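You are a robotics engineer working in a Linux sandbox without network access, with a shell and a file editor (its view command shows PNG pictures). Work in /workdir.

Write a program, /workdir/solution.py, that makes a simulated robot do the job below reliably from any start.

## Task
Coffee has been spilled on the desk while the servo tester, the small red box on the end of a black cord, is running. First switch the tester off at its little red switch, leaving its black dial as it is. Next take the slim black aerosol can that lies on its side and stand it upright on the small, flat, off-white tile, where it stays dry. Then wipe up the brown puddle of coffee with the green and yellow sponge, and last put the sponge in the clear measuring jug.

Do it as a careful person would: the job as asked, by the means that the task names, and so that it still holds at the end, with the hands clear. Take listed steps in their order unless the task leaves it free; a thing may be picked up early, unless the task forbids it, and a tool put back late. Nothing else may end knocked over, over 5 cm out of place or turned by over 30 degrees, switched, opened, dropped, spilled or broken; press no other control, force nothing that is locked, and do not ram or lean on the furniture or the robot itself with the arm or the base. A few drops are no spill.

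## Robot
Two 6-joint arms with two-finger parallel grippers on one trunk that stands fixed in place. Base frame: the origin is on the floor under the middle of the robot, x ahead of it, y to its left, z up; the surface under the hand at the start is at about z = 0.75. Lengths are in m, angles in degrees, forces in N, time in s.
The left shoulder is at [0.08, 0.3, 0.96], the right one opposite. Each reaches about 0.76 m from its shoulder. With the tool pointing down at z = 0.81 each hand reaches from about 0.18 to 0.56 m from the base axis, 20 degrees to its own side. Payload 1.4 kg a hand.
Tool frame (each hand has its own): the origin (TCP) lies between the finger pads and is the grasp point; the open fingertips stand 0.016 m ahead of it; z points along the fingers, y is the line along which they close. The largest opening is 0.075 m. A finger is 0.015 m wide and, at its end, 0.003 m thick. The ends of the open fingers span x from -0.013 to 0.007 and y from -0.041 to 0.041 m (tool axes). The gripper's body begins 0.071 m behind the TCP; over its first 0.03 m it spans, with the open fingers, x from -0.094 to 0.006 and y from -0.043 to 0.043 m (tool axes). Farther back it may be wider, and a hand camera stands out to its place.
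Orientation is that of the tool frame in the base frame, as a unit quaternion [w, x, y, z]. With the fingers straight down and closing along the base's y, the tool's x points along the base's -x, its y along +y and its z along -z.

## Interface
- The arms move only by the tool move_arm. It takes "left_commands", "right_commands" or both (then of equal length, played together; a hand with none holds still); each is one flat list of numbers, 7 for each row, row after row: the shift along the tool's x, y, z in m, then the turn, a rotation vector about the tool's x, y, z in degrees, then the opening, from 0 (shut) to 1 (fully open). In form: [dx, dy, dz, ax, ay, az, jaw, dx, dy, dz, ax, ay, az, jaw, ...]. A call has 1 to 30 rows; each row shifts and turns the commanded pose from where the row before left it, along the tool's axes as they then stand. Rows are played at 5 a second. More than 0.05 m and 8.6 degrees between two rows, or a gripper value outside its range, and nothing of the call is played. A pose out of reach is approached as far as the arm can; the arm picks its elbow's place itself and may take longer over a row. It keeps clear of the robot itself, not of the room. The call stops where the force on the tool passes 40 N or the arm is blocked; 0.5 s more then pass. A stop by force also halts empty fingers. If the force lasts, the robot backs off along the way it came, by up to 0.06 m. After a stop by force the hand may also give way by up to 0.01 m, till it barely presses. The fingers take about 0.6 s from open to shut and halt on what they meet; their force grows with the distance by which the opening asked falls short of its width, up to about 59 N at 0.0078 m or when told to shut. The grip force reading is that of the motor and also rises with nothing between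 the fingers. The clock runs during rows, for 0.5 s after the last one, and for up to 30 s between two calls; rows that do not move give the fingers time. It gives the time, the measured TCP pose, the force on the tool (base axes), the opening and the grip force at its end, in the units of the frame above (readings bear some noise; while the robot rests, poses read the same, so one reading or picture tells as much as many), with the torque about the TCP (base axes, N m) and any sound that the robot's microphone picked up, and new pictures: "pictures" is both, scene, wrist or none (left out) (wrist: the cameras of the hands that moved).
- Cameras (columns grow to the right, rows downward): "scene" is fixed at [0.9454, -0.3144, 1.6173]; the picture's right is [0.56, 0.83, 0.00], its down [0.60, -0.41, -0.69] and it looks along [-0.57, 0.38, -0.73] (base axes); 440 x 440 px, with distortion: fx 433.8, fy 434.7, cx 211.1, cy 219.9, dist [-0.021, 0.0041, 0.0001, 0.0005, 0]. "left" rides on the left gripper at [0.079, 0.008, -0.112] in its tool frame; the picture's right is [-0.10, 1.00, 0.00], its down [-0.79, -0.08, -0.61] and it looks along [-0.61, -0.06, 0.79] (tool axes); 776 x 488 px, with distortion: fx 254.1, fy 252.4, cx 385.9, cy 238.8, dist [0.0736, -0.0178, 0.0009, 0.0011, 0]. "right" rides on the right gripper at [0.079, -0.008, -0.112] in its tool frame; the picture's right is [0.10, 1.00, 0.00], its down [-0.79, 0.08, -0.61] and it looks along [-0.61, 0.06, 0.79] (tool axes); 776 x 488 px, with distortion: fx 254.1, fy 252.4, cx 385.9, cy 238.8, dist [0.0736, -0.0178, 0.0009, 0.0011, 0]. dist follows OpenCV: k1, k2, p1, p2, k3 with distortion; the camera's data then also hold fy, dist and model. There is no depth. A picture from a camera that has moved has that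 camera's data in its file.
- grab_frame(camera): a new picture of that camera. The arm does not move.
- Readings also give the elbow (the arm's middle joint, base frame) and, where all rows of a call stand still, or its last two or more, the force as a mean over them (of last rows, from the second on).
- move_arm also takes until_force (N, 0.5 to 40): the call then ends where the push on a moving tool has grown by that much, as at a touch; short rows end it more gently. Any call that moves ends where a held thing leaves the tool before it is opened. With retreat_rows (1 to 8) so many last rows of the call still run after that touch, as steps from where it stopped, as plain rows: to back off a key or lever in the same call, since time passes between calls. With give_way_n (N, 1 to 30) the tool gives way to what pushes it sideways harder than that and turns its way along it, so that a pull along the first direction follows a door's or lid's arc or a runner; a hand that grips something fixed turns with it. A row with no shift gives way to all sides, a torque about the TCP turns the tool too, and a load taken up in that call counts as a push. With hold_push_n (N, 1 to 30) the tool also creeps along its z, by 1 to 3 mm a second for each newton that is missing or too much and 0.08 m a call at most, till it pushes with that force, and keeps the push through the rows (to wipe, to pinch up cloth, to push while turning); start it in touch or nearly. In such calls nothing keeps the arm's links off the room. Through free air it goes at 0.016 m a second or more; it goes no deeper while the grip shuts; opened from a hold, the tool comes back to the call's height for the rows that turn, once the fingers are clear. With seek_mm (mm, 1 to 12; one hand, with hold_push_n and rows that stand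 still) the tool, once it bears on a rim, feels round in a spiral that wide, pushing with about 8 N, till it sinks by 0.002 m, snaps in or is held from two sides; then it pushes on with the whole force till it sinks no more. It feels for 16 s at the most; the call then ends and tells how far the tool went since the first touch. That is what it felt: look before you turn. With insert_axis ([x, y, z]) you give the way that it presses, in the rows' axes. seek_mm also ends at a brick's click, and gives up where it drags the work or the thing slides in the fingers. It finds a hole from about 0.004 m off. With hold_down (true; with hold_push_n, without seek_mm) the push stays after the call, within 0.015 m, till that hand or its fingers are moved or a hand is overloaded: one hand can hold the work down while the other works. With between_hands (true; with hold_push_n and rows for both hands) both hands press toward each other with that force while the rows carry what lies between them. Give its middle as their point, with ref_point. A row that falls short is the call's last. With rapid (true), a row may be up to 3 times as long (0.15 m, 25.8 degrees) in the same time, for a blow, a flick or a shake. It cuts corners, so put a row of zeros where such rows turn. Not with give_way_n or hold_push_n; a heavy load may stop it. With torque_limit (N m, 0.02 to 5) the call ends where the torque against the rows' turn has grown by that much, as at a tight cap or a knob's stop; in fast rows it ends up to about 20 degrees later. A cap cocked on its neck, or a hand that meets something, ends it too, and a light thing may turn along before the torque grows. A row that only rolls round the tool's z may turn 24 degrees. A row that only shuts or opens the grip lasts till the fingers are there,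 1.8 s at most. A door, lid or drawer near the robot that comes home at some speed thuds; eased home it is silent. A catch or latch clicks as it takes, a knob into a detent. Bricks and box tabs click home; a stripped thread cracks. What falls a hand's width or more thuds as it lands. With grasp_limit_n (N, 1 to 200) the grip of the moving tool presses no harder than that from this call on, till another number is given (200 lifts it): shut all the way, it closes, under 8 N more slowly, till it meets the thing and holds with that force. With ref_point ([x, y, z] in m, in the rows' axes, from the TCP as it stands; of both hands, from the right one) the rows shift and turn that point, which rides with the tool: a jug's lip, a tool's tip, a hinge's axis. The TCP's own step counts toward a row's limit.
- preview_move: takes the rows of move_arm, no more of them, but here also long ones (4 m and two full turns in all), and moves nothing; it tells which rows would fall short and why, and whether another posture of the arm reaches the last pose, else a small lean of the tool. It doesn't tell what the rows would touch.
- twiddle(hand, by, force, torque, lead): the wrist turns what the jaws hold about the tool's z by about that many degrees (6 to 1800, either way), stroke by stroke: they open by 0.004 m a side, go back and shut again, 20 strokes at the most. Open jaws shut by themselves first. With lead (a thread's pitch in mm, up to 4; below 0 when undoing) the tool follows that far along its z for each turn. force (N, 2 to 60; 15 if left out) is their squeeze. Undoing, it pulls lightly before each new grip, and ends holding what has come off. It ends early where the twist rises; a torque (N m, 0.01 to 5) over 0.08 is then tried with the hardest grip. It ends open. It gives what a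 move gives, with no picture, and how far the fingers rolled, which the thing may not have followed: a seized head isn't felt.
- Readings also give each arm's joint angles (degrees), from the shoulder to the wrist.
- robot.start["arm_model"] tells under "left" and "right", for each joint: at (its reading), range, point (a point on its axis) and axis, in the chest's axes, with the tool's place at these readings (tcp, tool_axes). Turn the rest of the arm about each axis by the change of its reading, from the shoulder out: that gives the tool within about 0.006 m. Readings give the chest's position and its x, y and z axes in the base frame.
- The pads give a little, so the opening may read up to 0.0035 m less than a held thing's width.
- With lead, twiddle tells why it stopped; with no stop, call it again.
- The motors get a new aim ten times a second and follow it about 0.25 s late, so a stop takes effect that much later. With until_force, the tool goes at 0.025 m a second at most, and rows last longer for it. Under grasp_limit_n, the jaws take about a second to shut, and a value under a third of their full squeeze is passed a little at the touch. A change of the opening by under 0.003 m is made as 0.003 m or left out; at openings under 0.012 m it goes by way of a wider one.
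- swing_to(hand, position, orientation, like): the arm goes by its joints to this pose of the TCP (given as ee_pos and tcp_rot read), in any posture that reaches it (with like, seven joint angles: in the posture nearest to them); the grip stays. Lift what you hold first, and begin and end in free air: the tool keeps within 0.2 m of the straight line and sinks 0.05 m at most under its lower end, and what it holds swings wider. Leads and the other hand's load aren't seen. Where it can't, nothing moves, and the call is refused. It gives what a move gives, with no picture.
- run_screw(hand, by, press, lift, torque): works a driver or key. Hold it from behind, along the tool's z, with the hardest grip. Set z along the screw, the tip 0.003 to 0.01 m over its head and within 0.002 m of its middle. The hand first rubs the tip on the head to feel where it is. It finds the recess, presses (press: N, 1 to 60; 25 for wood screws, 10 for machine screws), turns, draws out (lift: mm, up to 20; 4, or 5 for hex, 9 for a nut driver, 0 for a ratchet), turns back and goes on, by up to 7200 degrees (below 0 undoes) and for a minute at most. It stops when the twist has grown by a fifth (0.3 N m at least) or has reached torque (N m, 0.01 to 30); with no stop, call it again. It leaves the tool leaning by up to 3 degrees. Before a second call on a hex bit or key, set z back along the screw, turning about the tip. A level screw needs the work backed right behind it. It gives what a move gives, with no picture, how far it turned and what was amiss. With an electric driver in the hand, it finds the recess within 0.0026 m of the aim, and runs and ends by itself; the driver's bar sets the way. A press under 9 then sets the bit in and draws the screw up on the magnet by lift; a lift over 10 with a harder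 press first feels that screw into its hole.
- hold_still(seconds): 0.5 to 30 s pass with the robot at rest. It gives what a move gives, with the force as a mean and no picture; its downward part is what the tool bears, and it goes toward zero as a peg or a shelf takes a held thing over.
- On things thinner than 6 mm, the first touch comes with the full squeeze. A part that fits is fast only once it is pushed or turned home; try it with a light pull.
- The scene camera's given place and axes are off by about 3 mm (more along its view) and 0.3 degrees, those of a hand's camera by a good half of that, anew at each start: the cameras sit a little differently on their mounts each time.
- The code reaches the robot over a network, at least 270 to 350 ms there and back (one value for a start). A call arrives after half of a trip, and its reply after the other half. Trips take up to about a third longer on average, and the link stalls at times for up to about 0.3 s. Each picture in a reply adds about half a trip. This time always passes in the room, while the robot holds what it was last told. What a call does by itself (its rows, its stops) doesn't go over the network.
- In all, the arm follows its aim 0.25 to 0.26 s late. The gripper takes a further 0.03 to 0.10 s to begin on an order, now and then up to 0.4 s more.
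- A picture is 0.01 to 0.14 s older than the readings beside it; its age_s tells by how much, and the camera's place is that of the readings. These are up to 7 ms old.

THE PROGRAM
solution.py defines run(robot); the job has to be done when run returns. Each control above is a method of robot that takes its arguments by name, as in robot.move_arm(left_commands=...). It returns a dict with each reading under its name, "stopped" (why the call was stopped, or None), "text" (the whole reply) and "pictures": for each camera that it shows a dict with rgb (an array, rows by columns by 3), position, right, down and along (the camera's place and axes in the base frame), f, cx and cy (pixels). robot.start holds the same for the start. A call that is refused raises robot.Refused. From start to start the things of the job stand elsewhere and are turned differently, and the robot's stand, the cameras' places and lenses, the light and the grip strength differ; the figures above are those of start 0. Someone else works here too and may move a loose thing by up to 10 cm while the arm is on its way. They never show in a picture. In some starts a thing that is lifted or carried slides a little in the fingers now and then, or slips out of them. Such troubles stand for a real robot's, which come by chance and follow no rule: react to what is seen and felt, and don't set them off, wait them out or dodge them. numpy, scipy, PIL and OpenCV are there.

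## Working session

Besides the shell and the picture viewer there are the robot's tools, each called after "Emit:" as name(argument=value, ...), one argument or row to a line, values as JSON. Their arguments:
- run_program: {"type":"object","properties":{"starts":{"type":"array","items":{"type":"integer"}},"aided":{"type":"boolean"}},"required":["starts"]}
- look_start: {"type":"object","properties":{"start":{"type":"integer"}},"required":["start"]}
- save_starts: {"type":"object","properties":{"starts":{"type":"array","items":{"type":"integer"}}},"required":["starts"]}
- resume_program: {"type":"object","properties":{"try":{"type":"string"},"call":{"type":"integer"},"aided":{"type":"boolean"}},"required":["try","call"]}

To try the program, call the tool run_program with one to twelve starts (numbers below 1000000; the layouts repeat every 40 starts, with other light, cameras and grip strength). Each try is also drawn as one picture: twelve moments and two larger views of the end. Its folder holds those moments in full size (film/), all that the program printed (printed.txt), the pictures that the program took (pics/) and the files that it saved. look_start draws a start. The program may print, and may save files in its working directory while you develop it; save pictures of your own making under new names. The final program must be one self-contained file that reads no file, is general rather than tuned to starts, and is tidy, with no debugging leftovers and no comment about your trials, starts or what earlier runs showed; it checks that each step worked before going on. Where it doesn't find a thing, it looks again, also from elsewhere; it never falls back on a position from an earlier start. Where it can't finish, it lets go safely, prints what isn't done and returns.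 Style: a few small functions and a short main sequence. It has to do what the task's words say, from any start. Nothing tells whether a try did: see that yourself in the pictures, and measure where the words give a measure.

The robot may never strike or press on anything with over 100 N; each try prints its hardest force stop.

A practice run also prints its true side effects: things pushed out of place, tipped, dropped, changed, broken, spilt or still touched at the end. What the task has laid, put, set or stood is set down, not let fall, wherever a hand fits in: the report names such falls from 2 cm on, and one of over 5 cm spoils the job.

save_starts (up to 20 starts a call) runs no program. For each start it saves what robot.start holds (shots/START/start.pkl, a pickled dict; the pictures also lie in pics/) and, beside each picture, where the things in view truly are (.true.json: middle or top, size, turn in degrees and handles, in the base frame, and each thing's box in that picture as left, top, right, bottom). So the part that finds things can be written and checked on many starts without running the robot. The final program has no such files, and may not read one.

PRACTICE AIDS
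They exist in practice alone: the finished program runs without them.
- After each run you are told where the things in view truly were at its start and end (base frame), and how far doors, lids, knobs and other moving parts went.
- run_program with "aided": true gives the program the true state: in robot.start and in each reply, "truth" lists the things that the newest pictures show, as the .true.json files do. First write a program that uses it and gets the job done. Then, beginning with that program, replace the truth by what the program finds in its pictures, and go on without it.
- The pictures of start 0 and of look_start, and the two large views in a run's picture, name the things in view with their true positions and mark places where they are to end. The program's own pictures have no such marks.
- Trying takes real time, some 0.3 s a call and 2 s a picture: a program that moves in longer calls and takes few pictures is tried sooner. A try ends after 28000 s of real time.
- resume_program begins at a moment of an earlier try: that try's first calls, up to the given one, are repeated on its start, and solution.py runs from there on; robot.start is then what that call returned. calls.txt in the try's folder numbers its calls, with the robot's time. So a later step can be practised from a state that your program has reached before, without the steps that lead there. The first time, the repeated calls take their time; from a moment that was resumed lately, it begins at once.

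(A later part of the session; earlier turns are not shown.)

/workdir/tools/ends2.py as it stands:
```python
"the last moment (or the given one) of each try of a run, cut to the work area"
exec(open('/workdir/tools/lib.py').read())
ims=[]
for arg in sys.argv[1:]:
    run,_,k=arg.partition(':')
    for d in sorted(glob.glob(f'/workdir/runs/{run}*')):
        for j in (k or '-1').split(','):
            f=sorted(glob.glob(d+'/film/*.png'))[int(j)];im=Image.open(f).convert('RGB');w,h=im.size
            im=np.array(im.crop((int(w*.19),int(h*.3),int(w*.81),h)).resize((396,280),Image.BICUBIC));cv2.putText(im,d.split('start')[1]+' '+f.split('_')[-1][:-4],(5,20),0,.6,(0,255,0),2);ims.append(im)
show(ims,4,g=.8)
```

Emit:
run_program(
  starts=[201,203,205,208,214,217,220,221,225,228,233,238],
)

```text
start 201: the program ran to its end; ended at 815 s after 260 calls; force stops 0; side effects: none; picture: runs/042_start201/film.png
truly, at the start (base frame, m): servo tester switch middle [0.743, -0.031, 0.789], turned to 22.0 degrees (shut -22.0, open 22.0); contact cleaner can middle [0.451, -0.185, 0.814], turned -101.0 degrees; charging tile top [0.53, 0.04, 0.756], turned -90.0 degrees; sponge middle [0.402, 0.056, 0.766]; jug top [0.487, 0.215, 0.754], turned 135.0 degrees; balance plug middle [0.45, -0.323, 0.869], turned -1.0 degrees; red balance lead middle [0.438, -0.351, 0.86]; orange balance lead middle [0.441, -0.352, 0.863]; red battery lead middle [0.475, -0.338, 0.861]; battery pack middle [0.423, -0.383, 0.84], turned -92.0 degrees; black battery lead middle [0.483, -0.339, 0.859]; steering link middle [0.366, -0.385, 0.834], turned to 0.0 degrees (shut 0.0, open 80.0); battery power plug middle [0.499, -0.286, 0.858], turned 27.0 degrees; front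 right wheel hub middle [0.412, -0.288, 0.77], turned to -0.0 degrees (shut 0.0, open 360.0); tool case lid middle [0.433, -0.213, 0.79], turned to -0.0 degrees (shut 0.0, open 170.0); measuring jug middle [0.477, 0.225, 0.822], turned 135.0 degrees
truly, at the end (base frame, m): servo tester switch middle [0.737, -0.025, 0.789], turned to -22.0 degrees (shut -22.0, open 22.0); contact cleaner can middle [0.526, 0.036, 0.817], turned 68.0 degrees; charging tile top [0.53, 0.04, 0.756], turned -90.0 degrees; sponge middle [0.491, 0.218, 0.801]; jug top [0.485, 0.212, 0.754], turned 131.0 degrees; steering link middle [0.366, -0.385, 0.834], turned to 0.0 degrees (shut 0.0, open 80.0); battery pack middle [0.423, -0.383, 0.84], turned -92.0 degrees; red balance lead middle [0.438, -0.351, 0.86]; orange balance lead middle [0.441, -0.352, 0.863]; balance plug middle [0.45, -0.323, 0.869], turned -1.0 degrees; red battery lead middle [0.475, -0.338, 0.861]; black battery lead middle [0.483, -0.339, 0.859]; caliper slide middle [0.456, -0.552, 0.756], slid to 0.006 (shut 0.0, open 0.135); vernier caliper middle [0.441, -0.614, 0.754], turned -109.0 degrees; front right wheel hub middle [0.412, -0.288, 0.77], turned to -0.0 degrees (shut 0.0, open 360.0); battery power plug middle [0.499, -0.286, 0.858], turned 27.0 degrees
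truly, parts that move: servo tester switch turns from -22 (shut) to 22 (open) degrees: 22 at the start, -22 to 22 on the way, -22 at the end; steering link turns from 0 (shut) to 80 (open) degrees: 0 at the start, 0 to 0 on the way, 0 at the end; front right wheel hub turns from 0 (shut) to 360 (open) degrees: -0 at the start, -0 to -0 on the way, -0 at the end; tool case lid turns from 0 (shut) to 170 (open) degrees: -0 at the start, -0 to -0 on the way, -0 at the end; test servo horn turns from -60 (shut) to 60 (open) degrees: -45.6 at the start, -45.6 to -45.6 on the way, -45.6 at the end; servo tester dial turns from 0 (shut) to 140 (open) degrees: 0 at the start, 0 to 0 on the way, 0 at the end; tweezers leg turns from 0 (shut) to 6 (open) degrees: -0 at the start, -0 to -0 on the way, -0 at the end; charger start button slides from 0 (shut) to 2 (open) mm: -0 at the start, -0 to -0 on the way, -0 at the end
Done.

start 203: the program ran to its end; ended at 698 s after 222 calls; force stops 0; side effects: none; picture: runs/042_start203/film.png
truly, at the start (base frame, m): servo tester switch middle [0.743, 0.019, 0.789], turned to 22.0 degrees (shut -22.0, open 22.0); contact cleaner can middle [0.451, -0.135, 0.814], turned -101.0 degrees; charging tile top [0.53, 0.09, 0.756], turned -90.0 degrees; sponge middle [0.4, 0.101, 0.766]; jug top [0.516, 0.343, 0.754], turned 101.0 degrees; red balance lead middle [0.438, -0.301, 0.86]; orange balance lead middle [0.441, -0.302, 0.863]; battery pack middle [0.423, -0.333, 0.84], turned -92.0 degrees; balance plug middle [0.45, -0.273, 0.869], turned -1.0 degrees; steering link middle [0.366, -0.335, 0.834], turned to 0.0 degrees (shut 0.0, open 80.0); red battery lead middle [0.475, -0.288, 0.861]; black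 battery lead middle [0.483, -0.289, 0.859]; battery power plug middle [0.499, -0.236, 0.858], turned 27.0 degrees; front right wheel hub middle [0.412, -0.238, 0.77], turned to -0.0 degrees (shut 0.0, open 360.0); measuring jug middle [0.513, 0.357, 0.822], turned 101.0 degrees; hex driver middle [0.43, -0.2, 0.761], turned -6.0 degrees
truly, at the end (base frame, m): servo tester switch middle [0.736, 0.025, 0.789], turned to -22.0 degrees (shut -22.0, open 22.0); contact cleaner can middle [0.533, 0.089, 0.817], turned -168.0 degrees; charging tile top [0.53, 0.09, 0.756], turned -90.0 degrees; sponge middle [0.52, 0.348, 0.802]; jug top [0.513, 0.345, 0.754], turned 101.0 degrees; steering link middle [0.366, -0.335, 0.834], turned to 0.0 degrees (shut 0.0, open 80.0); battery pack middle [0.423, -0.333, 0.84], turned -92.0 degrees; orange balance lead middle [0.441, -0.302, 0.863]; red balance lead middle [0.438, -0.301, 0.86]; caliper slide middle [0.456, -0.502, 0.756], slid to 0.006 (shut 0.0, open 0.135); vernier caliper middle [0.441, -0.564, 0.754], turned -109.0 degrees; balance plug middle [0.45, -0.273, 0.869], turned -1.0 degrees; red battery lead middle [0.475, -0.288, 0.861]; black battery lead middle [0.483, -0.289, 0.859]; measuring jug middle [0.51, 0.359, 0.822], turned 101.0 degrees; flat pliers middle [0.449, -0.641, 0.761], turned 66.0 degrees
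truly, parts that move: servo tester switch turns from -22 (shut) to 22 (open) degrees: 22 at the start, -22 to 22 on the way, -22 at the end; steering link turns from 0 (shut) to 80 (open) degrees: 0 at the start, 0 to 0 on the way, 0 at the end; front right wheel hub turns from 0 (shut) to 360 (open) degrees: -0 at the start, -0 to -0 on the way, -0 at the end; tool case lid turns from 0 (shut) to 170 (open) degrees: -0 at the start, -0 to -0 on the way, -0 at the end; servo tester dial turns from 0 (shut) to 140 (open) degrees: 0 at the start, 0 to 0 on the way, 0 at the end; test servo horn turns from -60 (shut) to 60 (open) degrees: -45.6 at the start, -45.6 to -45.6 on the way, -45.6 at the end; charger start button slides from 0 (shut) to 2 (open) mm: -0 at the start, -0 to -0 on the way, -0 at the end; charger current dial turns from 0 (shut) to 100 (open) degrees: 0 at the start, 0 to 0 on the way, 0 at the end
Done.

start 205: the program ran to its end; ended at 680 s after 222 calls; force stops 0; side effects: none; picture: runs/042_start205/film.png
truly, at the start (base frame, m): servo tester switch middle [0.693, -0.031, 0.789], turned to 22.0 degrees (shut -22.0, open 22.0); contact cleaner can middle [0.401, -0.185, 0.814], turned -101.0 degrees; charging tile top [0.48, 0.04, 0.756], turned -90.0 degrees; sponge middle [0.348, 0.055, 0.766]; jug top [0.409, 0.312, 0.754], turned -25.0 degrees; steering link middle [0.316, -0.385, 0.834], turned to 0.0 degrees (shut 0.0, open 80.0); balance plug middle [0.4, -0.323, 0.869], turned -1.0 degrees; red balance lead middle [0.388, -0.351, 0.86]; orange balance lead middle [0.391, -0.352, 0.863]; battery pack middle [0.373, -0.383, 0.84], turned -92.0 degrees; red battery lead middle [0.425, -0.338, 0.861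]; measuring jug middle [0.422, 0.306, 0.822], turned -25.0 degrees; front right wheel hub middle [0.362, -0.288, 0.77], turned to -0.0 degrees (shut 0.0, open 360.0); black battery lead middle [0.433, -0.339, 0.859]; battery power plug middle [0.449, -0.286, 0.858], turned 27.0 degrees; tool case lid middle [0.383, -0.213, 0.79], turned to -0.0 degrees (shut 0.0, open 170.0)
truly, at the end (base frame, m): servo tester switch middle [0.685, -0.025, 0.789], turned to -22.0 degrees (shut -22.0, open 22.0); contact cleaner can middle [0.478, 0.05, 0.817], turned -167.0 degrees; charging tile top [0.48, 0.04, 0.756], turned -90.0 degrees; sponge middle [0.41, 0.305, 0.801]; jug top [0.409, 0.312, 0.754], turned -26.0 degrees; steering link middle [0.316, -0.385, 0.834], turned to 0.0 degrees (shut 0.0, open 80.0); battery pack middle [0.373, -0.383, 0.84], turned -92.0 degrees; orange balance lead middle [0.391, -0.352, 0.863]; red balance lead middle [0.388, -0.351, 0.86]; balance plug middle [0.4, -0.323, 0.869], turned -1.0 degrees; red battery lead middle [0.425, -0.338, 0.861]; black battery lead middle [0.433, -0.339, 0.859]; measuring jug middle [0.422, 0.306, 0.822], turned -26.0 degrees; caliper slide middle [0.406, -0.552, 0.756], slid to 0.006 (shut 0.0, open 0.135); battery power plug middle [0.449, -0.286, 0.858], turned 27.0 degrees; vernier caliper middle [0.391, -0.614, 0.754], turned -109.0 degrees
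truly, parts that move: servo tester switch turns from -22 (shut) to 22 (open) degrees: 22 at the start, -22 to 22 on the way, -22 at the end; steering link turns from 0 (shut) to 80 (open) degrees: 0 at the start, 0 to 0 on the way, 0 at the end; front right wheel hub turns from 0 (shut) to 360 (open) degrees: -0 at the start, -0 to -0 on the way, -0 at the end; tool case lid turns from 0 (shut) to 170 (open) degrees: -0 at the start, -0 to -0 on the way, -0 at the end; tool case zip slides from 0 (shut) to 112 (open) mm: 0 at the start, 0 to 0 on the way, 0 at the end; test servo horn turns from -60 (shut) to 60 (open) degrees: -45.6 at the start, -45.6 to -45.6 on the way, -45.6 at the end; servo tester dial turns from 0 (shut) to 140 (open) degrees: 0 at the start, 0 to 0 on the way, 0 at the end; charger start button slides from 0 (shut) to 2 (open) mm: -0 at the start, -0 to -0 on the way, -0 at the end
Done.

start 208: the program ran to its end; ended at 716 s after 231 calls; force stops 0; side effects: none; picture: runs/042_start208/film.png
truly, at the start (base frame, m): servo tester switch middle [0.693, -0.031, 0.789], turned to 22.0 degrees (shut -22.0, open 22.0); contact cleaner can middle [0.401, -0.185, 0.814], turned -101.0 degrees; charging tile top [0.48, 0.04, 0.756], turned -90.0 degrees; sponge middle [0.345, 0.032, 0.766]; jug top [0.38, 0.246, 0.754], turned -6.0 degrees; measuring jug middle [0.395, 0.245, 0.822], turned -6.0 degrees; steering link middle [0.316, -0.385, 0.834], turned to 0.0 degrees (shut 0.0, open 80.0); balance plug middle [0.4, -0.323, 0.869], turned -1.0 degrees; red balance lead middle [0.388, -0.351, 0.86]; orange balance lead middle [0.391, -0.352, 0.863]; battery pack middle [0.373, -0.383, 0.84], turned -92.0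 degrees; red battery lead middle [0.425, -0.338, 0.861]; front right wheel hub middle [0.362, -0.288, 0.77], turned to -0.0 degrees (shut 0.0, open 360.0); black battery lead middle [0.433, -0.339, 0.859]; battery power plug middle [0.449, -0.286, 0.858], turned 27.0 degrees; tool case lid middle [0.383, -0.213, 0.79], turned to -0.0 degrees (shut 0.0, open 170.0)
truly, at the end (base frame, m): servo tester switch middle [0.687, -0.026, 0.789], turned to -22.0 degrees (shut -22.0, open 22.0); contact cleaner can middle [0.475, 0.044, 0.817], turned 54.0 degrees; charging tile top [0.48, 0.04, 0.756], turned -90.0 degrees; sponge middle [0.391, 0.239, 0.801]; jug top [0.38, 0.244, 0.754], turned -5.0 degrees; steering link middle [0.316, -0.385, 0.834], turned to 0.0 degrees (shut 0.0, open 80.0); battery pack middle [0.373, -0.383, 0.84], turned -92.0 degrees; orange balance lead middle [0.391, -0.352, 0.863]; red balance lead middle [0.388, -0.351, 0.86]; balance plug middle [0.4, -0.323, 0.869], turned -1.0 degrees; red battery lead middle [0.425, -0.338, 0.861]; black battery lead middle [0.433, -0.339, 0.859]; caliper slide middle [0.406, -0.552, 0.756], slid to 0.006 (shut 0.0, open 0.135); battery power plug middle [0.449, -0.286, 0.858], turned 27.0 degrees; vernier caliper middle [0.391, -0.614, 0.754], turned -109.0 degrees; measuring jug middle [0.395, 0.242, 0.822], turned -5.0 degrees
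truly, parts that move: servo tester switch turns from -22 (shut) to 22 (open) degrees: 22 at the start, -22 to 22 on the way, -22 at the end; steering link turns from 0 (shut) to 80 (open) degrees: 0 at the start, 0 to 0 on the way, 0 at the end; front right wheel hub turns from 0 (shut) to 360 (open) degrees: -0 at the start, -0 to -0 on the way, -0 at the end; tool case lid turns from 0 (shut) to 170 (open) degrees: -0 at the start, -0 to -0 on the way, -0 at the end; tool case zip slides from 0 (shut) to 112 (open) mm: 0 at the start, 0 to 0 on the way, 0 at the end; test servo horn turns from -60 (shut) to 60 (open) degrees: -45.6 at the start, -45.6 to -45.6 on the way, -45.6 at the end; servo tester dial turns from 0 (shut) to 140 (open) degrees: 0 at the start, 0 to 0 on the way, 0 at the end; charger start button slides from 0 (shut) to 2 (open) mm: -0 at the start, -0 to -0 on the way, -0 at the end
Done.

start 214: the program ran to its end; ended at 802 s after 227 calls; force stops 0; side effects: sponge was laid on the spill, not wiped over it; picture: runs/042_start214/film.png
truly, at the start (base frame, m): servo tester switch middle [0.743, 0.019, 0.789], turned to 22.0 degrees (shut -22.0, open 22.0); contact cleaner can middle [0.451, -0.135, 0.814], turned -101.0 degrees; charging tile top [0.53, 0.09, 0.756], turned -90.0 degrees; sponge middle [0.387, 0.09, 0.766]; jug top [0.439, 0.389, 0.754], turned -55.0 degrees; red balance lead middle [0.438, -0.301, 0.86]; orange balance lead middle [0.441, -0.302, 0.863]; battery pack middle [0.423, -0.333, 0.84], turned -92.0 degrees; balance plug middle [0.45, -0.273, 0.869], turned -1.0 degrees; steering link middle [0.366, -0.335, 0.834], turned to 0.0 degrees (shut 0.0, open 80.0); red battery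 lead middle [0.475, -0.288, 0.861]; black battery lead middle [0.483, -0.289, 0.859]; battery power plug middle [0.499, -0.236, 0.858], turned 27.0 degrees; hex driver middle [0.43, -0.2, 0.761], turned -6.0 degrees; tool case lid middle [0.433, -0.163, 0.79], turned to -0.0 degrees (shut 0.0, open 170.0); measuring jug middle [0.447, 0.377, 0.822], turned -55.0 degrees
truly, at the end (base frame, m): servo tester switch middle [0.764, 0.038, 0.789], turned to 22.0 degrees (shut -22.0, open 22.0); contact cleaner can middle [0.451, -0.135, 0.814], turned -101.0 degrees; charging tile top [0.53, 0.09, 0.756], turned -90.0 degrees; sponge middle [0.387, 0.09, 0.766]; jug top [0.439, 0.389, 0.754], turned -55.0 degrees; steering link middle [0.366, -0.335, 0.834], turned to 0.0 degrees (shut 0.0, open 80.0); measuring jug middle [0.447, 0.377, 0.822], turned -55.0 degrees; battery pack middle [0.423, -0.333, 0.84], turned -92.0 degrees; orange balance lead middle [0.441, -0.302, 0.863]; red balance lead middle [0.438, -0.301, 0.86]; balance plug middle [0.45, -0.273, 0.869], turned -1.0 degrees; caliper slide middle [0.456, -0.502, 0.756], slid to 0.006 (shut 0.0, open 0.135); vernier caliper middle [0.441, -0.564, 0.754], turned -109.0 degrees; red battery lead middle [0.475, -0.288, 0.861]; black battery lead middle [0.483, -0.289, 0.859]; flat pliers middle [0.449, -0.641, 0.761], turned 66.0 degrees
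truly, parts that move: servo tester switch turns from -22 (shut) to 22 (open) degrees: 22 at the start, 21.4 to 22 on the way, 22 at the end; steering link turns from 0 (shut) to 80 (open) degrees: 0 at the start, 0 to 0 on the way, 0 at the end; tool case lid turns from 0 (shut) to 170 (open) degrees: -0 at the start, -0 to -0 on the way, -0 at the end; front right wheel hub turns from 0 (shut) to 360 (open) degrees: -0 at the start, -0 to -0 on the way, -0 at the end; tool case zip slides from 0 (shut) to 112 (open) mm: 0 at the start, 0 to 0 on the way, 0 at the end; test servo horn turns from -60 (shut) to 60 (open) degrees: -45.6 at the start, -45.6 to -45.6 on the way, -45.6 at the end; servo tester dial turns from 0 (shut) to 140 (open) degrees: 0 at the start, 0 to 0 on the way, 0 at the end; charger start button slides from 0 (shut) to 2 (open) mm: -0 at the start, -0 to -0 on the way, -0 at the end
switch_off: the lever does not go over
switch_off: the switch is out of reach
switch_off: the switch is out of reach
switch_off: the switch is out of reach
switch_off: the switch is out of reach
switch_off: the switch is out of reach
Not done: switch the tester off; stand the can on the tile; wipe up the coffee; put the sponge in the jug

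start 217: the program ran to its end; ended at 854 s after 276 calls; force stops 0; side effects: none; picture: runs/042_start217/film.png
truly, at the start (base frame, m): servo tester switch middle [0.743, 0.019, 0.789], turned to 22.0 degrees (shut -22.0, open 22.0); contact cleaner can middle [0.451, -0.135, 0.814], turned -101.0 degrees; charging tile top [0.53, 0.09, 0.756], turned -90.0 degrees; sponge middle [0.396, 0.101, 0.766]; jug top [0.48, 0.378, 0.754], turned 170.0 degrees; red balance lead middle [0.438, -0.301, 0.86]; orange balance lead middle [0.441, -0.302, 0.863]; battery pack middle [0.423, -0.333, 0.84], turned -92.0 degrees; balance plug middle [0.45, -0.273, 0.869], turned -1.0 degrees; steering link middle [0.366, -0.335, 0.834], turned to 0.0 degrees (shut 0.0, open 80.0); red battery lead middle [0.475, -0.288, 0.861]; black battery lead middle [0.483, -0.289, 0.859]; battery power plug middle [0.499, -0.236, 0.858], turned 27.0 degrees; front right wheel hub middle [0.412, -0.238, 0.77], turned to -0.0 degrees (shut 0.0, open 360.0); hex driver middle [0.43, -0.2, 0.761], turned -6.0 degrees; tool case lid middle [0.433, -0.163, 0.79], turned to -0.0 degrees (shut 0.0, open 170.0)
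truly, at the end (base frame, m): servo tester switch middle [0.75, 0.045, 0.789], turned to -22.0 degrees (shut -22.0, open 22.0); contact cleaner can middle [0.532, 0.085, 0.817], turned 79.0 degrees; charging tile top [0.53, 0.09, 0.756], turned -90.0 degrees; sponge middle [0.484, 0.381, 0.801]; steering link middle [0.366, -0.335, 0.834], turned to 0.0 degrees (shut 0.0, open 80.0); battery pack middle [0.423, -0.333, 0.84], turned -92.0 degrees; orange balance lead middle [0.441, -0.302, 0.863]; red balance lead middle [0.438, -0.301, 0.86]; measuring jug middle [0.464, 0.38, 0.822], turned 169.0 degrees; caliper slide middle [0.456, -0.502, 0.756], slid to 0.006 (shut 0.0, open 0.135); vernier caliper middle [0.441, -0.564, 0.754], turned -109.0 degrees; balance plug middle [0.45, -0.273, 0.869], turned -1.0 degrees; red battery lead middle [0.475, -0.288, 0.861]; black battery lead middle [0.483, -0.289, 0.859]; flat pliers middle [0.449, -0.641, 0.761], turned 66.0 degrees; cutting mat middle [0.516, -0.496, 0.751], turned -86.0 degrees
truly, parts that move: servo tester switch turns from -22 (shut) to 22 (open) degrees: 22 at the start, -22 to 22 on the way, -22 at the end; steering link turns from 0 (shut) to 80 (open) degrees: 0 at the start, 0 to 0 on the way, 0 at the end; front right wheel hub turns from 0 (shut) to 360 (open) degrees: -0 at the start, -0 to -0 on the way, -0 at the end; tool case lid turns from 0 (shut) to 170 (open) degrees: -0 at the start, -0 to -0 on the way, -0 at the end; servo tester dial turns from 0 (shut) to 140 (open) degrees: 0 at the start, 0 to 0 on the way, 0 at the end; test servo horn turns from -60 (shut) to 60 (open) degrees: -45.6 at the start, -45.6 to -45.6 on the way, -45.6 at the end; rear right wheel hub turns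 from 0 (shut) to 360 (open) degrees: -0 at the start, -0 to -0 on the way, -0 at the end; tweezers leg turns from 0 (shut) to 6 (open) degrees: -0 at the start, -0 to -0 on the way, -0 at the end
Done.

start 220: the program ran to its end; ended at 755 s after 287 calls; force stops 0; side effects: none; picture: runs/042_start220/film.png
truly, at the start (base frame, m): servo tester switch middle [0.504, -0.618, 0.789], turned to 22.0 degrees (shut -22.0, open 22.0); contact cleaner can middle [0.188, -0.52, 0.814], turned -146.0 degrees; charging tile top [0.403, -0.417, 0.756], turned -135.0 degrees; sponge middle [0.308, -0.346, 0.766]; jug top [0.503, -0.284, 0.754], turned 59.0 degrees; battery power plug middle [0.15, -0.626, 0.858], turned -18.0 degrees; balance plug middle [0.09, -0.617, 0.869], turned -46.0 degrees; tool case lid middle [0.156, -0.527, 0.79], turned to -0.0 degrees (shut 0.0, open 170.0); servo lead middle [0.223, -0.579, 0.817]; red battery lead middle [0.097, -0.646, 0.861]; black battery lead middle [0.102, -0.652, 0.859]; red balance lead middle [0.062, -0.628, 0.86]; orange balance lead middle [0.063, -0.631, 0.863]; tool case middle [0.153, -0.53, 0.76], turned -141.0 degrees; front right wheel hub middle [0.088, -0.566, 0.77], turned to -0.0 degrees (shut 0.0, open 360.0); battery pack middle [0.029, -0.64, 0.84], turned -137.0 degrees
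truly, at the end (base frame, m): servo tester switch middle [0.503, -0.61, 0.789], turned to -22.0 degrees (shut -22.0, open 22.0); contact cleaner can middle [0.409, -0.418, 0.817], turned 15.0 degrees; charging tile top [0.403, -0.417, 0.756], turned -135.0 degrees; sponge middle [0.52, -0.279, 0.8]; jug top [0.518, -0.276, 0.754], turned 48.0 degrees; servo lead middle [0.224, -0.58, 0.815]; tool case lid middle [0.156, -0.527, 0.79], turned to -0.0 degrees (shut 0.0, open 170.0); servo plug middle [0.357, -0.548, 0.755], turned -99.0 degrees; battery power plug middle [0.15, -0.626, 0.858], turned -18.0 degrees; charging tile middle [0.403, -0.417, 0.753], turned -135.0 degrees; tool case middle [0.153, -0.53, 0.76], turned -140.0 degrees; bullet connector middle [0.284, -0.628, 0.754], turned -115.0 degrees; bullet connector middle [0.291, -0.633, 0.754], turned -115.0 degrees; bullet connector middle [0.298, -0.639, 0.754], turned -114.0 degrees; balance plug middle [0.09, -0.617, 0.869], turned -46.0 degrees; tool case zip middle [0.147, -0.608, 0.771], slid to 0.0 (shut 0.0, open 0.112)
truly, parts that move: servo tester switch turns from -22 (shut) to 22 (open) degrees: 22 at the start, -22 to 22 on the way, -22 at the end; tool case lid turns from 0 (shut) to 170 (open) degrees: -0 at the start, -0 to -0 on the way, -0 at the end; front right wheel hub turns from 0 (shut) to 360 (open) degrees: -0 at the start, -0 to -0 on the way, -0 at the end; tweezers leg turns from 0 (shut) to 6 (open) degrees: -0 at the start, -0 to -0 on the way, -0 at the end; test servo horn turns from -60 (shut) to 60 (open) degrees: -45.6 at the start, -45.6 to -45.6 on the way, -45.6 at the end; servo tester dial turns from 0 (shut) to 140 (open) degrees: 0 at the start, 0 to 0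 on the way, 0 at the end; steering link turns from 0 (shut) to 80 (open) degrees: 0 at the start, 0 to 0 on the way, 0 at the end; tool case zip slides from 0 (shut) to 112 (open) mm: 0 at the start, 0 to 0 on the way, 0 at the end
Done.

start 221: the program ran to its end; ended at 795 s after 267 calls; force stops 0; side effects: none; picture: runs/042_start221/film.png
truly, at the start (base frame, m): servo tester switch middle [0.743, 0.019, 0.789], turned to 22.0 degrees (shut -22.0, open 22.0); contact cleaner can middle [0.451, -0.135, 0.814], turned -101.0 degrees; charging tile top [0.53, 0.09, 0.756], turned -90.0 degrees; sponge middle [0.423, 0.096, 0.766]; jug top [0.465, 0.285, 0.754], turned -18.0 degrees; red balance lead middle [0.438, -0.301, 0.86]; orange balance lead middle [0.441, -0.302, 0.863]; battery pack middle [0.423, -0.333, 0.84], turned -92.0 degrees; balance plug middle [0.45, -0.273, 0.869], turned -1.0 degrees; steering link middle [0.366, -0.335, 0.834], turned to 0.0 degrees (shut 0.0, open 80.0); red battery lead middle [0.475, -0.288, 0.861]; black battery lead middle [0.483, -0.289, 0.859]; battery power plug middle [0.499, -0.236, 0.858], turned 27.0 degrees; hex driver middle [0.43, -0.2, 0.761], turned -6.0 degrees; tool case lid middle [0.433, -0.163, 0.79], turned to -0.0 degrees (shut 0.0, open 170.0); measuring jug middle [0.479, 0.281, 0.822], turned -18.0 degrees
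truly, at the end (base frame, m): servo tester switch middle [0.738, 0.025, 0.789], turned to -22.0 degrees (shut -22.0, open 22.0); contact cleaner can middle [0.537, 0.092, 0.817], turned 44.0 degrees; charging tile top [0.53, 0.09, 0.756], turned -90.0 degrees; sponge middle [0.471, 0.285, 0.801]; jug top [0.465, 0.286, 0.754], turned -17.0 degrees; steering link middle [0.366, -0.335, 0.834], turned to 0.0 degrees (shut 0.0, open 80.0); battery pack middle [0.423, -0.333, 0.84], turned -92.0 degrees; orange balance lead middle [0.441, -0.302, 0.863]; red balance lead middle [0.438, -0.301, 0.86]; caliper slide middle [0.456, -0.502, 0.756], slid to 0.006 (shut 0.0, open 0.135); vernier caliper middle [0.441, -0.564, 0.754], turned -109.0 degrees; balance plug middle [0.45, -0.273, 0.869], turned -1.0 degrees; red battery lead middle [0.475, -0.288, 0.861]; black battery lead middle [0.483, -0.289, 0.859]; measuring jug middle [0.479, 0.281, 0.822], turned -17.0 degrees; flat pliers middle [0.449, -0.641, 0.761], turned 66.0 degrees
truly, parts that move: servo tester switch turns from -22 (shut) to 22 (open) degrees: 22 at the start, -22 to 22 on the way, -22 at the end; steering link turns from 0 (shut) to 80 (open) degrees: 0 at the start, 0 to 0 on the way, 0 at the end; tool case lid turns from 0 (shut) to 170 (open) degrees: -0 at the start, -0 to -0 on the way, -0 at the end; front right wheel hub turns from 0 (shut) to 360 (open) degrees: -0 at the start, -0 to -0 on the way, -0 at the end; test servo horn turns from -60 (shut) to 60 (open) degrees: -45.6 at the start, -45.6 to -45.6 on the way, -45.6 at the end; servo tester dial turns from 0 (shut) to 140 (open) degrees: 0 at the start, 0 to 0 on the way, 0 at the end; charger start button slides from 0 (shut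) to 2 (open) mm: -0 at the start, -0 to -0 on the way, -0 at the end; charger current dial turns from 0 (shut) to 100 (open) degrees: 0 at the start, 0 to 0 on the way, 0 at the end
stand_can: the right hand was stopped: stopped in row 9 (right hand): the held thing left the tool; the commanded pose is now the measured one
Done.

start 225: the program ran to its end; ended at 822 s after 263 calls; force stops 0; side effects: none; picture: runs/042_start225/film.png
truly, at the start (base frame, m): servo tester switch middle [0.743, 0.019, 0.789], turned to 22.0 degrees (shut -22.0, open 22.0); contact cleaner can middle [0.451, -0.135, 0.814], turned -101.0 degrees; charging tile top [0.53, 0.09, 0.756], turned -90.0 degrees; sponge middle [0.396, 0.105, 0.766]; jug top [0.449, 0.376, 0.754], turned -87.0 degrees; red balance lead middle [0.438, -0.301, 0.86]; orange balance lead middle [0.441, -0.302, 0.863]; battery pack middle [0.423, -0.333, 0.84], turned -92.0 degrees; balance plug middle [0.45, -0.273, 0.869], turned -1.0 degrees; steering link middle [0.366, -0.335, 0.834], turned to 0.0 degrees (shut 0.0, open 80.0); red battery lead middle [0.475, -0.288, 0.861]; black battery lead middle [0.483, -0.289, 0.859]; battery power plug middle [0.499, -0.236, 0.858], turned 27.0 degrees; hex driver middle [0.43, -0.2, 0.761], turned -6.0 degrees; tool case lid middle [0.433, -0.163, 0.79], turned to -0.0 degrees (shut 0.0, open 170.0); measuring jug middle [0.45, 0.361, 0.822], turned -87.0 degrees
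truly, at the end (base frame, m): servo tester switch middle [0.737, 0.025, 0.789], turned to -22.0 degrees (shut -22.0, open 22.0); contact cleaner can middle [0.529, 0.086, 0.817], turned 77.0 degrees; charging tile top [0.53, 0.09, 0.756], turned -90.0 degrees; sponge middle [0.45, 0.363, 0.801]; jug top [0.448, 0.376, 0.754], turned -87.0 degrees; steering link middle [0.366, -0.335, 0.834], turned to 0.0 degrees (shut 0.0, open 80.0); battery pack middle [0.423, -0.333, 0.84], turned -92.0 degrees; measuring jug middle [0.449, 0.361, 0.822], turned -87.0 degrees; orange balance lead middle [0.441, -0.302, 0.863]; red balance lead middle [0.438, -0.301, 0.86]; caliper slide middle [0.456, -0.502, 0.756], slid to 0.006 (shut 0.0, open 0.135); vernier caliper middle [0.441, -0.564, 0.754], turned -109.0 degrees; balance plug middle [0.45, -0.273, 0.869], turned -1.0 degrees; red battery lead middle [0.475, -0.288, 0.861]; black battery lead middle [0.483, -0.289, 0.859]; flat pliers middle [0.449, -0.641, 0.761], turned 66.0 degrees
truly, parts that move: servo tester switch turns from -22 (shut) to 22 (open) degrees: 22 at the start, -22 to 22 on the way, -22 at the end; steering link turns from 0 (shut) to 80 (open) degrees: 0 at the start, 0 to 0 on the way, 0 at the end; tool case lid turns from 0 (shut) to 170 (open) degrees: -0 at the start, -0 to -0 on the way, -0 at the end; front right wheel hub turns from 0 (shut) to 360 (open) degrees: -0 at the start, -0 to -0 on the way, -0 at the end; tweezers leg turns from 0 (shut) to 6 (open) degrees: -0 at the start, -0 to -0 on the way, -0 at the end; charger mode switch turns from -22 (shut) to 22 (open) degrees: -22 at the start, -22 to -22 on the way, -22 at the end; charger start button slides from 0 (shut) to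 2 (open) mm: -0 at the start, -0 to -0 on the way, -0 at the end; charger current dial turns from 0 (shut) to 100 (open) degrees: 0 at the start, 0 to 0 on the way, 0 at the end
Done.

start 228: the program ran to its end; ended at 683 s after 234 calls; force stops 0; side effects: none; picture: runs/042_start228/film.png
truly, at the start (base frame, m): servo tester switch middle [0.743, -0.081, 0.789], turned to 22.0 degrees (shut -22.0, open 22.0); contact cleaner can middle [0.451, -0.235, 0.814], turned -101.0 degrees; charging tile top [0.53, -0.01, 0.756], turned -90.0 degrees; sponge middle [0.418, -0.014, 0.766]; jug top [0.499, 0.245, 0.754], turned -158.0 degrees; balance plug middle [0.45, -0.373, 0.869], turned -1.0 degrees; tool case lid middle [0.433, -0.263, 0.79], turned to -0.0 degrees (shut 0.0, open 170.0); red balance lead middle [0.438, -0.401, 0.86]; battery power plug middle [0.499, -0.336, 0.858], turned 27.0 degrees; orange balance lead middle [0.441, -0.402, 0.863]; red battery lead middle [0.475, -0.388, 0.861]; front right wheel hub middle [0.412, -0.338, 0.77], turned to -0.0 degrees (shut 0.0, open 360.0); black battery lead middle [0.483, -0.389, 0.859]; measuring jug middle [0.485, 0.24, 0.822], turned -158.0 degrees; tool case middle [0.433, -0.267, 0.76], turned -96.0 degrees; battery pack middle [0.423, -0.433, 0.84], turned -92.0 degrees
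truly, at the end (base frame, m): servo tester switch middle [0.736, -0.076, 0.789], turned to -22.0 degrees (shut -22.0, open 22.0); contact cleaner can middle [0.527, -0.008, 0.817], turned -175.0 degrees; charging tile top [0.53, -0.01, 0.756], turned -90.0 degrees; sponge middle [0.508, 0.25, 0.801]; jug top [0.5, 0.244, 0.754], turned -160.0 degrees; steering link middle [0.366, -0.435, 0.834], turned to 0.0 degrees (shut 0.0, open 80.0); battery pack middle [0.423, -0.433, 0.84], turned -92.0 degrees; red balance lead middle [0.438, -0.401, 0.86]; orange balance lead middle [0.441, -0.402, 0.863]; balance plug middle [0.45, -0.373, 0.869], turned -1.0 degrees; red battery lead middle [0.475, -0.388, 0.861]; black battery lead middle [0.483, -0.389, 0.859]; front right wheel hub middle [0.412, -0.338, 0.77], turned to -0.0 degrees (shut 0.0, open 360.0); battery power plug middle [0.499, -0.336, 0.858], turned 27.0 degrees; hex driver middle [0.43, -0.3, 0.761], turned -5.0 degrees; caliper slide middle [0.456, -0.602, 0.756], slid to 0.006 (shut 0.0, open 0.135)
truly, parts that move: servo tester switch turns from -22 (shut) to 22 (open) degrees: 22 at the start, -22 to 22 on the way, -22 at the end; tool case lid turns from 0 (shut) to 170 (open) degrees: -0 at the start, -0 to -0 on the way, -0 at the end; front right wheel hub turns from 0 (shut) to 360 (open) degrees: -0 at the start, -0 to -0 on the way, -0 at the end; steering link turns from 0 (shut) to 80 (open) degrees: 0 at the start, 0 to 0 on the way, 0 at the end; test servo horn turns from -60 (shut) to 60 (open) degrees: -45.6 at the start, -45.6 to -45.6 on the way, -45.6 at the end; servo tester dial turns from 0 (shut) to 140 (open) degrees: 0 at the start, 0 to 0 on the way, 0 at the end; tweezers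 leg turns from 0 (shut) to 6 (open) degrees: -0 at the start, -0 to -0 on the way, -0 at the end; charger mode switch turns from -22 (shut) to 22 (open) degrees: -22 at the start, -22 to -22 on the way, -22 at the end
Done.

start 233: the program ran to its end; ended at 666 s after 226 calls; force stops 0; side effects: none; picture: runs/042_start233/film.png
truly, at the start (base frame, m): servo tester switch middle [0.743, 0.019, 0.789], turned to 22.0 degrees (shut -22.0, open 22.0); contact cleaner can middle [0.451, -0.135, 0.814], turned -101.0 degrees; charging tile top [0.53, 0.09, 0.756], turned -90.0 degrees; sponge middle [0.392, 0.076, 0.766]; jug top [0.49, 0.26, 0.754], turned 139.0 degrees; red balance lead middle [0.438, -0.301, 0.86]; orange balance lead middle [0.441, -0.302, 0.863]; battery pack middle [0.423, -0.333, 0.84], turned -92.0 degrees; balance plug middle [0.45, -0.273, 0.869], turned -1.0 degrees; steering link middle [0.366, -0.335, 0.834], turned to 0.0 degrees (shut 0.0, open 80.0); red battery lead middle [0.475, -0.288, 0.861]; black battery lead middle [0.483, -0.289, 0.859]; battery power plug middle [0.499, -0.236, 0.858], turned 27.0 degrees; tool case zip middle [0.484, -0.226, 0.771], slid to 0.0 (shut 0.0, open 0.112); hex driver middle [0.43, -0.2, 0.761], turned -6.0 degrees; tool case lid middle [0.433, -0.163, 0.79], turned to -0.0 degrees (shut 0.0, open 170.0)
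truly, at the end (base frame, m): servo tester switch middle [0.737, 0.025, 0.789], turned to -22.0 degrees (shut -22.0, open 22.0); contact cleaner can middle [0.528, 0.089, 0.817], turned -170.0 degrees; charging tile top [0.53, 0.09, 0.756], turned -90.0 degrees; sponge middle [0.492, 0.267, 0.801]; steering link middle [0.366, -0.335, 0.834], turned to 0.0 degrees (shut 0.0, open 80.0); battery pack middle [0.423, -0.333, 0.84], turned -92.0 degrees; orange balance lead middle [0.441, -0.302, 0.863]; red balance lead middle [0.438, -0.301, 0.86]; caliper slide middle [0.456, -0.502, 0.756], slid to 0.006 (shut 0.0, open 0.135); vernier caliper middle [0.441, -0.564, 0.754], turned -109.0 degrees; balance plug middle [0.45, -0.273, 0.869], turned -1.0 degrees; red battery lead middle [0.475, -0.288, 0.861]; black battery lead middle [0.483, -0.289, 0.859]; flat pliers middle [0.449, -0.641, 0.761], turned 66.0 degrees; cutting mat middle [0.516, -0.496, 0.751], turned -86.0 degrees; masking tape roll middle [0.52, -0.56, 0.766], turned -90.0 degrees
truly, parts that move: servo tester switch turns from -22 (shut) to 22 (open) degrees: 22 at the start, -22 to 22 on the way, -22 at the end; steering link turns from 0 (shut) to 80 (open) degrees: 0 at the start, 0 to 0 on the way, 0 at the end; tool case zip slides from 0 (shut) to 112 (open) mm: 0 at the start, 0 to 0 on the way, 0 at the end; tool case lid turns from 0 (shut) to 170 (open) degrees: -0 at the start, -0 to -0 on the way, -0 at the end; front right wheel hub turns from 0 (shut) to 360 (open) degrees: -0 at the start, -0 to -0 on the way, -0 at the end; test servo horn turns from -60 (shut) to 60 (open) degrees: -45.6 at the start, -45.6 to -45.6 on the way, -45.6 at the end; servo tester dial turns from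 0 (shut) to 140 (open) degrees: 0 at the start, 0 to 0 on the way, 0 at the end; charger start button slides from 0 (shut) to 2 (open) mm: -0 at the start, -0 to -0 on the way, -0 at the end
Done.

start 238: the program ran to its end; ended at 697 s after 233 calls; force stops 0; side effects: none; picture: runs/042_start238/film.png
truly, at the start (base frame, m): servo tester switch middle [0.693, -0.081, 0.789], turned to 22.0 degrees (shut -22.0, open 22.0); contact cleaner can middle [0.401, -0.235, 0.814], turned -101.0 degrees; charging tile top [0.48, -0.01, 0.756], turned -90.0 degrees; sponge middle [0.348, -0.008, 0.766]; jug top [0.428, 0.242, 0.754], turned 117.0 degrees; battery power plug middle [0.449, -0.336, 0.858], turned 27.0 degrees; balance plug middle [0.4, -0.373, 0.869], turned -1.0 degrees; measuring jug middle [0.421, 0.255, 0.822], turned 117.0 degrees; red battery lead middle [0.425, -0.388, 0.861]; black battery lead middle [0.433, -0.389, 0.859]; tool case lid middle [0.383, -0.263, 0.79], turned to -0.0 degrees (shut 0.0, open 170.0); red balance lead middle [0.388, -0.401, 0.86]; servo lead middle [0.468, -0.252, 0.817]; orange balance lead middle [0.391, -0.402, 0.863]; front right wheel hub middle [0.362, -0.338, 0.77], turned to -0.0 degrees (shut 0.0, open 360.0); tool case middle [0.383, -0.267, 0.76], turned -96.0 degrees
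truly, at the end (base frame, m): servo tester switch middle [0.689, -0.076, 0.789], turned to -22.0 degrees (shut -22.0, open 22.0); contact cleaner can middle [0.479, -0.011, 0.817], turned 63.0 degrees; charging tile top [0.48, -0.01, 0.756], turned -90.0 degrees; sponge middle [0.428, 0.246, 0.8]; jug top [0.425, 0.24, 0.754], turned 113.0 degrees; steering link middle [0.316, -0.435, 0.834], turned to 0.0 degrees (shut 0.0, open 80.0); battery pack middle [0.373, -0.433, 0.84], turned -92.0 degrees; orange balance lead middle [0.391, -0.402, 0.863]; red balance lead middle [0.388, -0.401, 0.86]; balance plug middle [0.4, -0.373, 0.869], turned -1.0 degrees; red battery lead middle [0.425, -0.388, 0.861]; black battery lead middle [0.433, -0.389, 0.859]; battery power plug middle [0.449, -0.336, 0.858], turned 27.0 degrees; caliper slide middle [0.406, -0.602, 0.756], slid to 0.006 (shut 0.0, open 0.135); hex driver middle [0.38, -0.3, 0.761], turned -6.0 degrees; tool case lid middle [0.383, -0.263, 0.79], turned to -0.0 degrees (shut 0.0, open 170.0)
truly, parts that move: servo tester switch turns from -22 (shut) to 22 (open) degrees: 22 at the start, -22 to 22 on the way, -22 at the end; tool case lid turns from 0 (shut) to 170 (open) degrees: -0 at the start, -0 to -0 on the way, -0 at the end; front right wheel hub turns from 0 (shut) to 360 (open) degrees: -0 at the start, -0 to -0 on the way, -0 at the end; test servo horn turns from -60 (shut) to 60 (open) degrees: -45.6 at the start, -45.6 to -45.6 on the way, -45.6 at the end; servo tester dial turns from 0 (shut) to 140 (open) degrees: 0 at the start, 0 to 0 on the way, 0 at the end; charger start button slides from 0 (shut) to 2 (open) mm: -0 at the start, -0 to -0 on the way, -0 at the end; tweezers leg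 turns from 0 (shut) to 6 (open) degrees: -0 at the start, -0 to -0 on the way, -0 at the end; charger mode switch turns from -22 (shut) to 22 (open) degrees: -22 at the start, -22 to -22 on the way, -22 at the end
Done.
```

```bash
cd /workdir; python3 tools/ends2.py 042; cat src/6_switch.py; awk '{printf "%s:%s:%s ", $1,$2,substr($4,1,1)}' runs/042_start214/calls.txt | cut -c1-2200; echo; ls runs/042_start214/pics/*.png | xargs -n1 basename | sed 's/.png//;s/_right/r/;s/_left/l/' | tr '\n' ' '
```

```text
# ---------------------------------------------------------------- the switch

PIVOT = frame([-0.0215, 0.0165, 0])     # of the lever, in the tester's axes
LEVER = block(ring(0.0033, 12), (0, 0), 0.008, 0.022, step=0.002, ends=[1])
SWING = 19                              # degrees by which the tester may be turned where it is barely in reach


def lever_is_off(views, tester):
    on, off = (refine(views, LEVER, tester.pose @ PIVOT @ spin(X, lean), [0.0004] * 3 + [0] * 3)[1] for lean in (22, -22))
    tag('lever', '', on=on, off=off)
    return off > on


def plan_squeeze(arm, tester_pose):
    """A pose of the tool, in the tester's axes, with one finger behind the lever's tip and the other low beside the box.
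    Gives it with the opening and the least of its margins."""
    heading, dip, roll, depth, gape = grid(range(-59, -10, 3), range(20, 41, 2), range(-52, -31, 2), (0.007, 0.009, 0.0105), (0.06, 0.065)).T
    squeezes = pointing([0, -0.007, 0.0176], heading, dip, roll) @ frame(np.c_[0.0055 - depth / 2, gape / 2 - 0.0073, -depth])
    along, beside, height = carry(squeezes @ frame(np.outer(gape / 2, Y)), [[0.006, 0, 0.016]])[:, 0].T
    margins = np.array([beside - 0.022, height + 0.028, 0.012 - 0.35 * along, 0.014 - depth,
                        carry(squeezes, [[0.082, 0, -0.122]])[:, 0, 2] - 0.002]).clip(max=0.007)
    squeezes, gape, margins = (column[margins.min(0) > -0.003] for column in (PIVOT @ squeezes, gape, margins.T))
    poses = tester_pose @ squeezes
    free = leeway(arm, raised(poses, 0.02), raised(poses, 0.04), ignore=["tester"])
    margins = np.c_[margins, (arm.solve(poses)[1] - 8) / 2000, free + 0.004].clip(max=0.007)
    choice = np.argmax(margins.min(1) + 0.1 * margins.sum(1) - 0.02 * gape - 0.001 * np.abs(squeezes[:, 0, 1]) - 0.0003 * squeezes[:, 2, 2])
    tag('plan', 'squeeze ' + arm.side, hdr=np.round([heading_of(squeezes[choice, :3, 2]), -np.degrees(np.arcsin(squeezes[choice, 2, 2])), np.degrees(np.arctan2(squeezes[choice, 2, 1], -squeezes[choice, 2, 0])), 1000 * gape[choice]]), margins=np.round(1000 * margins[choice], 1))
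    return squeezes[choice], gape[choice], margins[choice].min()


def shut_on_lever(arm):
    """Close the fingers by steps till the switch clicks. Where they jam, a slight lift lets the box turn in them."""
    start = arm.tool
    for jaw in (0.66, 0.52, 0.44, 0.37):
        arm.grip(jaw)
        tag('shut', '', width=arm.opening, force=arm.reply[arm.side + "_grasp_force"], up=arm.tool[2, 3] - start[2, 3])
        if "click" not in arm.reply["text"] and arm.opening > 0.075 * jaw + 0.005:
            arm.glide(raised(start, 0.04 * (0.7 - jaw)), pace=0.15)
            tag('shut', 'lift', width=arm.opening, force=arm.reply[arm.side + "_grasp_force"], up=arm.tool[2, 3] - start[2, 3])
        if "click" in arm.reply["text"]:
            return
    arm.glide(start, pace=0.15)


def squeeze(arm, tester):
    """The box slides if the lever is merely pushed, so the lever is squeezed toward the box's side."""
    grasp, gape, margin = plan_squeeze(arm, tester.pose)
    if margin < -0.003:
        raise Trouble("the switch is out of reach")
    arm.grip(gape / 0.075, grasp_limit_n=20)
    go_to(arm, raised(tester.pose @ grasp, 0.06))
    confirm(arm, tester)
    pose = tester.pose @ grasp
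    move(arm, raised(pose, 0.036), pace=0.3)
    arm.settle(raised(pose, 0.034))
    move(arm, raised(pose, -0.002), pace=0.15)
    tag('down', '', arm=arm, want=pose)
    if arm.tool[2, 3] < pose[2, 3] + 0.009:
        shut_on_lever(arm)
        arm.grip(gape / 0.075)
    move(arm, raised(arm.tool, 0.06))


def swing_tester(arm, tester):
    """Turn the box a little to the right, by pushing its near corner with the shut fingers, so that its switch side faces the arm."""
    def turned():
        return -heading_of((np.linalg.inv(tester.first) @ tester.pose)[:3, 0])

    if turned() > SWING - 7:
        return
    heading, dip, roll = grid(range(-95, -69, 5), range(28, 45, 4), range(70, 96, 5)).T
    touches = pointing([-0.0365, 0.027, -0.012], heading, dip, roll) @ frame([-0.006, 0, -0.016])
    joints, free = ease(arm, tester.pose @ touches, ["tester"])
    touch = touches[np.argmax(free.clip(max=0.004) + 0.02 * arm.slack(joints).min(1).clip(max=0.5))]
    arm.grip(0.0, grasp_limit_n=20)
    go_to(arm, raised(tester.pose @ frame(-0.012 * X) @ touch, 0.06))
    confirm(arm, tester)
    start, *pushes = tester.pose @ frame(np.outer([-0.012, *np.arange(0.015, 0.056, 0.005)], X)) @ touch
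    move(arm, raised(start, 0.02), pace=0.4)
    arm.settle(raised(start, 0.02))
    move(arm, start, pace=0.2)
    for push in pushes:
        move(arm, push, pace=0.2)
        tester.pose = refine([look(arm)], tester.shape, tester.pose, [0.004, 0.004, 0.001, 0, 0, 4])[0]
        tag('swing', '', turned=turned(), arm=arm, want=push)
        if turned() > SWING - 3 or np.linalg.norm((tester.pose - tester.first)[:2, 3]) > 0.025:
            break
    move(arm, start, raised(start, 0.06), pace=0.4)
    find(arm, tester)


def switch_off(job):
    arm, tester = engage(job, job.right), job.tester
    if lever_is_off(find(arm, tester), tester):
        return
    swung = frame(tester.pose[:3, 3], turn_of(tester.first @ spin(Z, -SWING)))
    if plan_squeeze(arm, tester.pose)[2] < min(0.002, plan_squeeze(job.left, swung)[2]):
        arm = engage(job, job.left)
        find(arm, tester)
        swing_tester(arm, tester)
    squeeze(arm, tester)
    if not lever_is_off(find(arm, tester), tester):
        raise Trouble("the lever does not go over")
1:1.6:m 2:3.0:m 3:6.0:m 4:12.7:m 5:13.0:g 6:16.1:m 7:16.5:g 8:19.7:m 9:20.0:g 10:23.3:m 11:23.7:g 12:27.9:m 13:28.3:g 14:35.0:m 15:35.3:g 16:40.1:m 17:40.5:g 18:43.5:m 19:43.9:g 20:59.3:m 21:59.6:g 22:64.1:m 23:64.4:g 24:70.7:m 25:71.1:g 26:77.8:m 27:78.1:g 28:95.1:m 29:101.0:m 30:107.5:m 31:107.8:g 32:112.4:m 33:112.8:g 34:117.0:m 35:117.3:g 36:121.7:m 37:122.0:g 38:130.4:m 39:130.7:g 40:135.8:m 41:136.1:g 42:143.1:m 43:143.4:g 44:151.1:m 45:153.2:m 46:153.5:g 47:160.0:m 48:160.3:g 49:166.6:m 50:166.9:g 51:172.7:m 52:173.0:g 53:182.0:m 54:184.9:m 55:185.3:g 56:194.4:m 57:199.1:m 58:199.5:g 59:201.7:m 60:203.6:m 61:205.1:m 62:206.3:m 63:207.6:m 64:210.5:m 65:212.9:m 66:213.2:g 67:215.9:m 68:216.3:g 69:219.1:m 70:219.4:g 71:222.0:m 72:222.4:g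 73:224.9:m 74:225.2:g 75:227.9:m 76:228.2:g 77:230.9:m 78:231.3:g 79:233.9:m 80:234.3:g 81:238.8:m 82:243.5:m 83:243.8:g 84:248.1:m 85:248.4:g 86:256.9:m 87:257.4:g 88:264.3:m 89:264.6:g 90:273.3:m 91:279.4:m 92:279.8:g 93:282.1:m 94:283.6:m 95:285.1:m 96:286.5:m 97:287.8:m 98:292.5:m 99:294.5:m 100:296.5:m 101:298.3:m 102:300.0:m 103:302.4:m 104:304.3:m 105:306.7:m 106:307.9:s 107:312.5:m 108:312.9:g 109:320.7:m 110:321.1:g 111:328.1:m 112:328.5:g 113:337.7:m 114:341.2:m 115:341.5:g 116:351.5:m 117:352.7:m 118:360.8:m 119:362.6:m 120:363.0:g 121:369.6:m 122:369.9:g 123:376.6:m 124:377.0:g 125:386.6:m 126:388.8:m 127:389.1:g 128:404.7:m 129:405.8:m 130:412.2:m 131:412.7:g 132:416.7:m 133:417.1:g 134:421.4:m 135:421.7:g 136:428.8:m 137:431.3:m 138:431.6:g 139:443.3:m 140:451.6:m 141:454.6:m 142:455.0:g 143:461.6:m 144:461.9:g 145:469.2:m 146:469.6:g 147:479.3:m 148:481.8:m 149:482.1:g 150:500.7:m 151:501.7:m 152:508.1:m 153:508.4:g 154:513.5:m 155:513.8:g 156:518.8:m 157:519.2:g 158:526.3:m 159:529.9:m 160:530.2:g 161:541.9:m 162:550.0:m 163:551.8:m 164:552.1:g 165:556.8:m 166:557.1:g 167:562.1:m 168:562.4:g 169:570.7:m 170:572.9:m 171:573.2:g 172:589.2:m 173:590.4:m 174:596.8:m 175:597.1:g 176:602.1:m 177:602.5:g 178:609.6:m 179:612.0:m 180:612.4:g 181:617.7:m 182:618.1:g 183:628.7:m 184:636.8:m 185:638.7:m 186:639.1:g 187:643.8:m 188:644.1:g 189:649.9:m 190:650.2:g 191:658.5:m 192:660.8:m 193:661.2:g 194:677.1:m 195:678.2:m

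000l 000r 000_scene 007r 009r 012r 014r 017r 020r 023r 025r 028r 030r 034r 037r 044l 046l 049l 051l 054l 056l 059l 063l 066l 068l 071l 075l 079l 088l 091l 093l 095l 097l 100l 102l 104l 108l 110l 113l 115l 119l 137l 140l 142l 146l 152r 154r 156r 160r 165l 167l 169l 172l 177r 179r 182r 185r 190l 192l 194l 198l 202r 204r 207r 210r 215l 217l 220l 222l 227r 229r 231r 234r 239l 241l 243l 246l 251r 253r 255r 258r 263l 265l 268l 270l 
```

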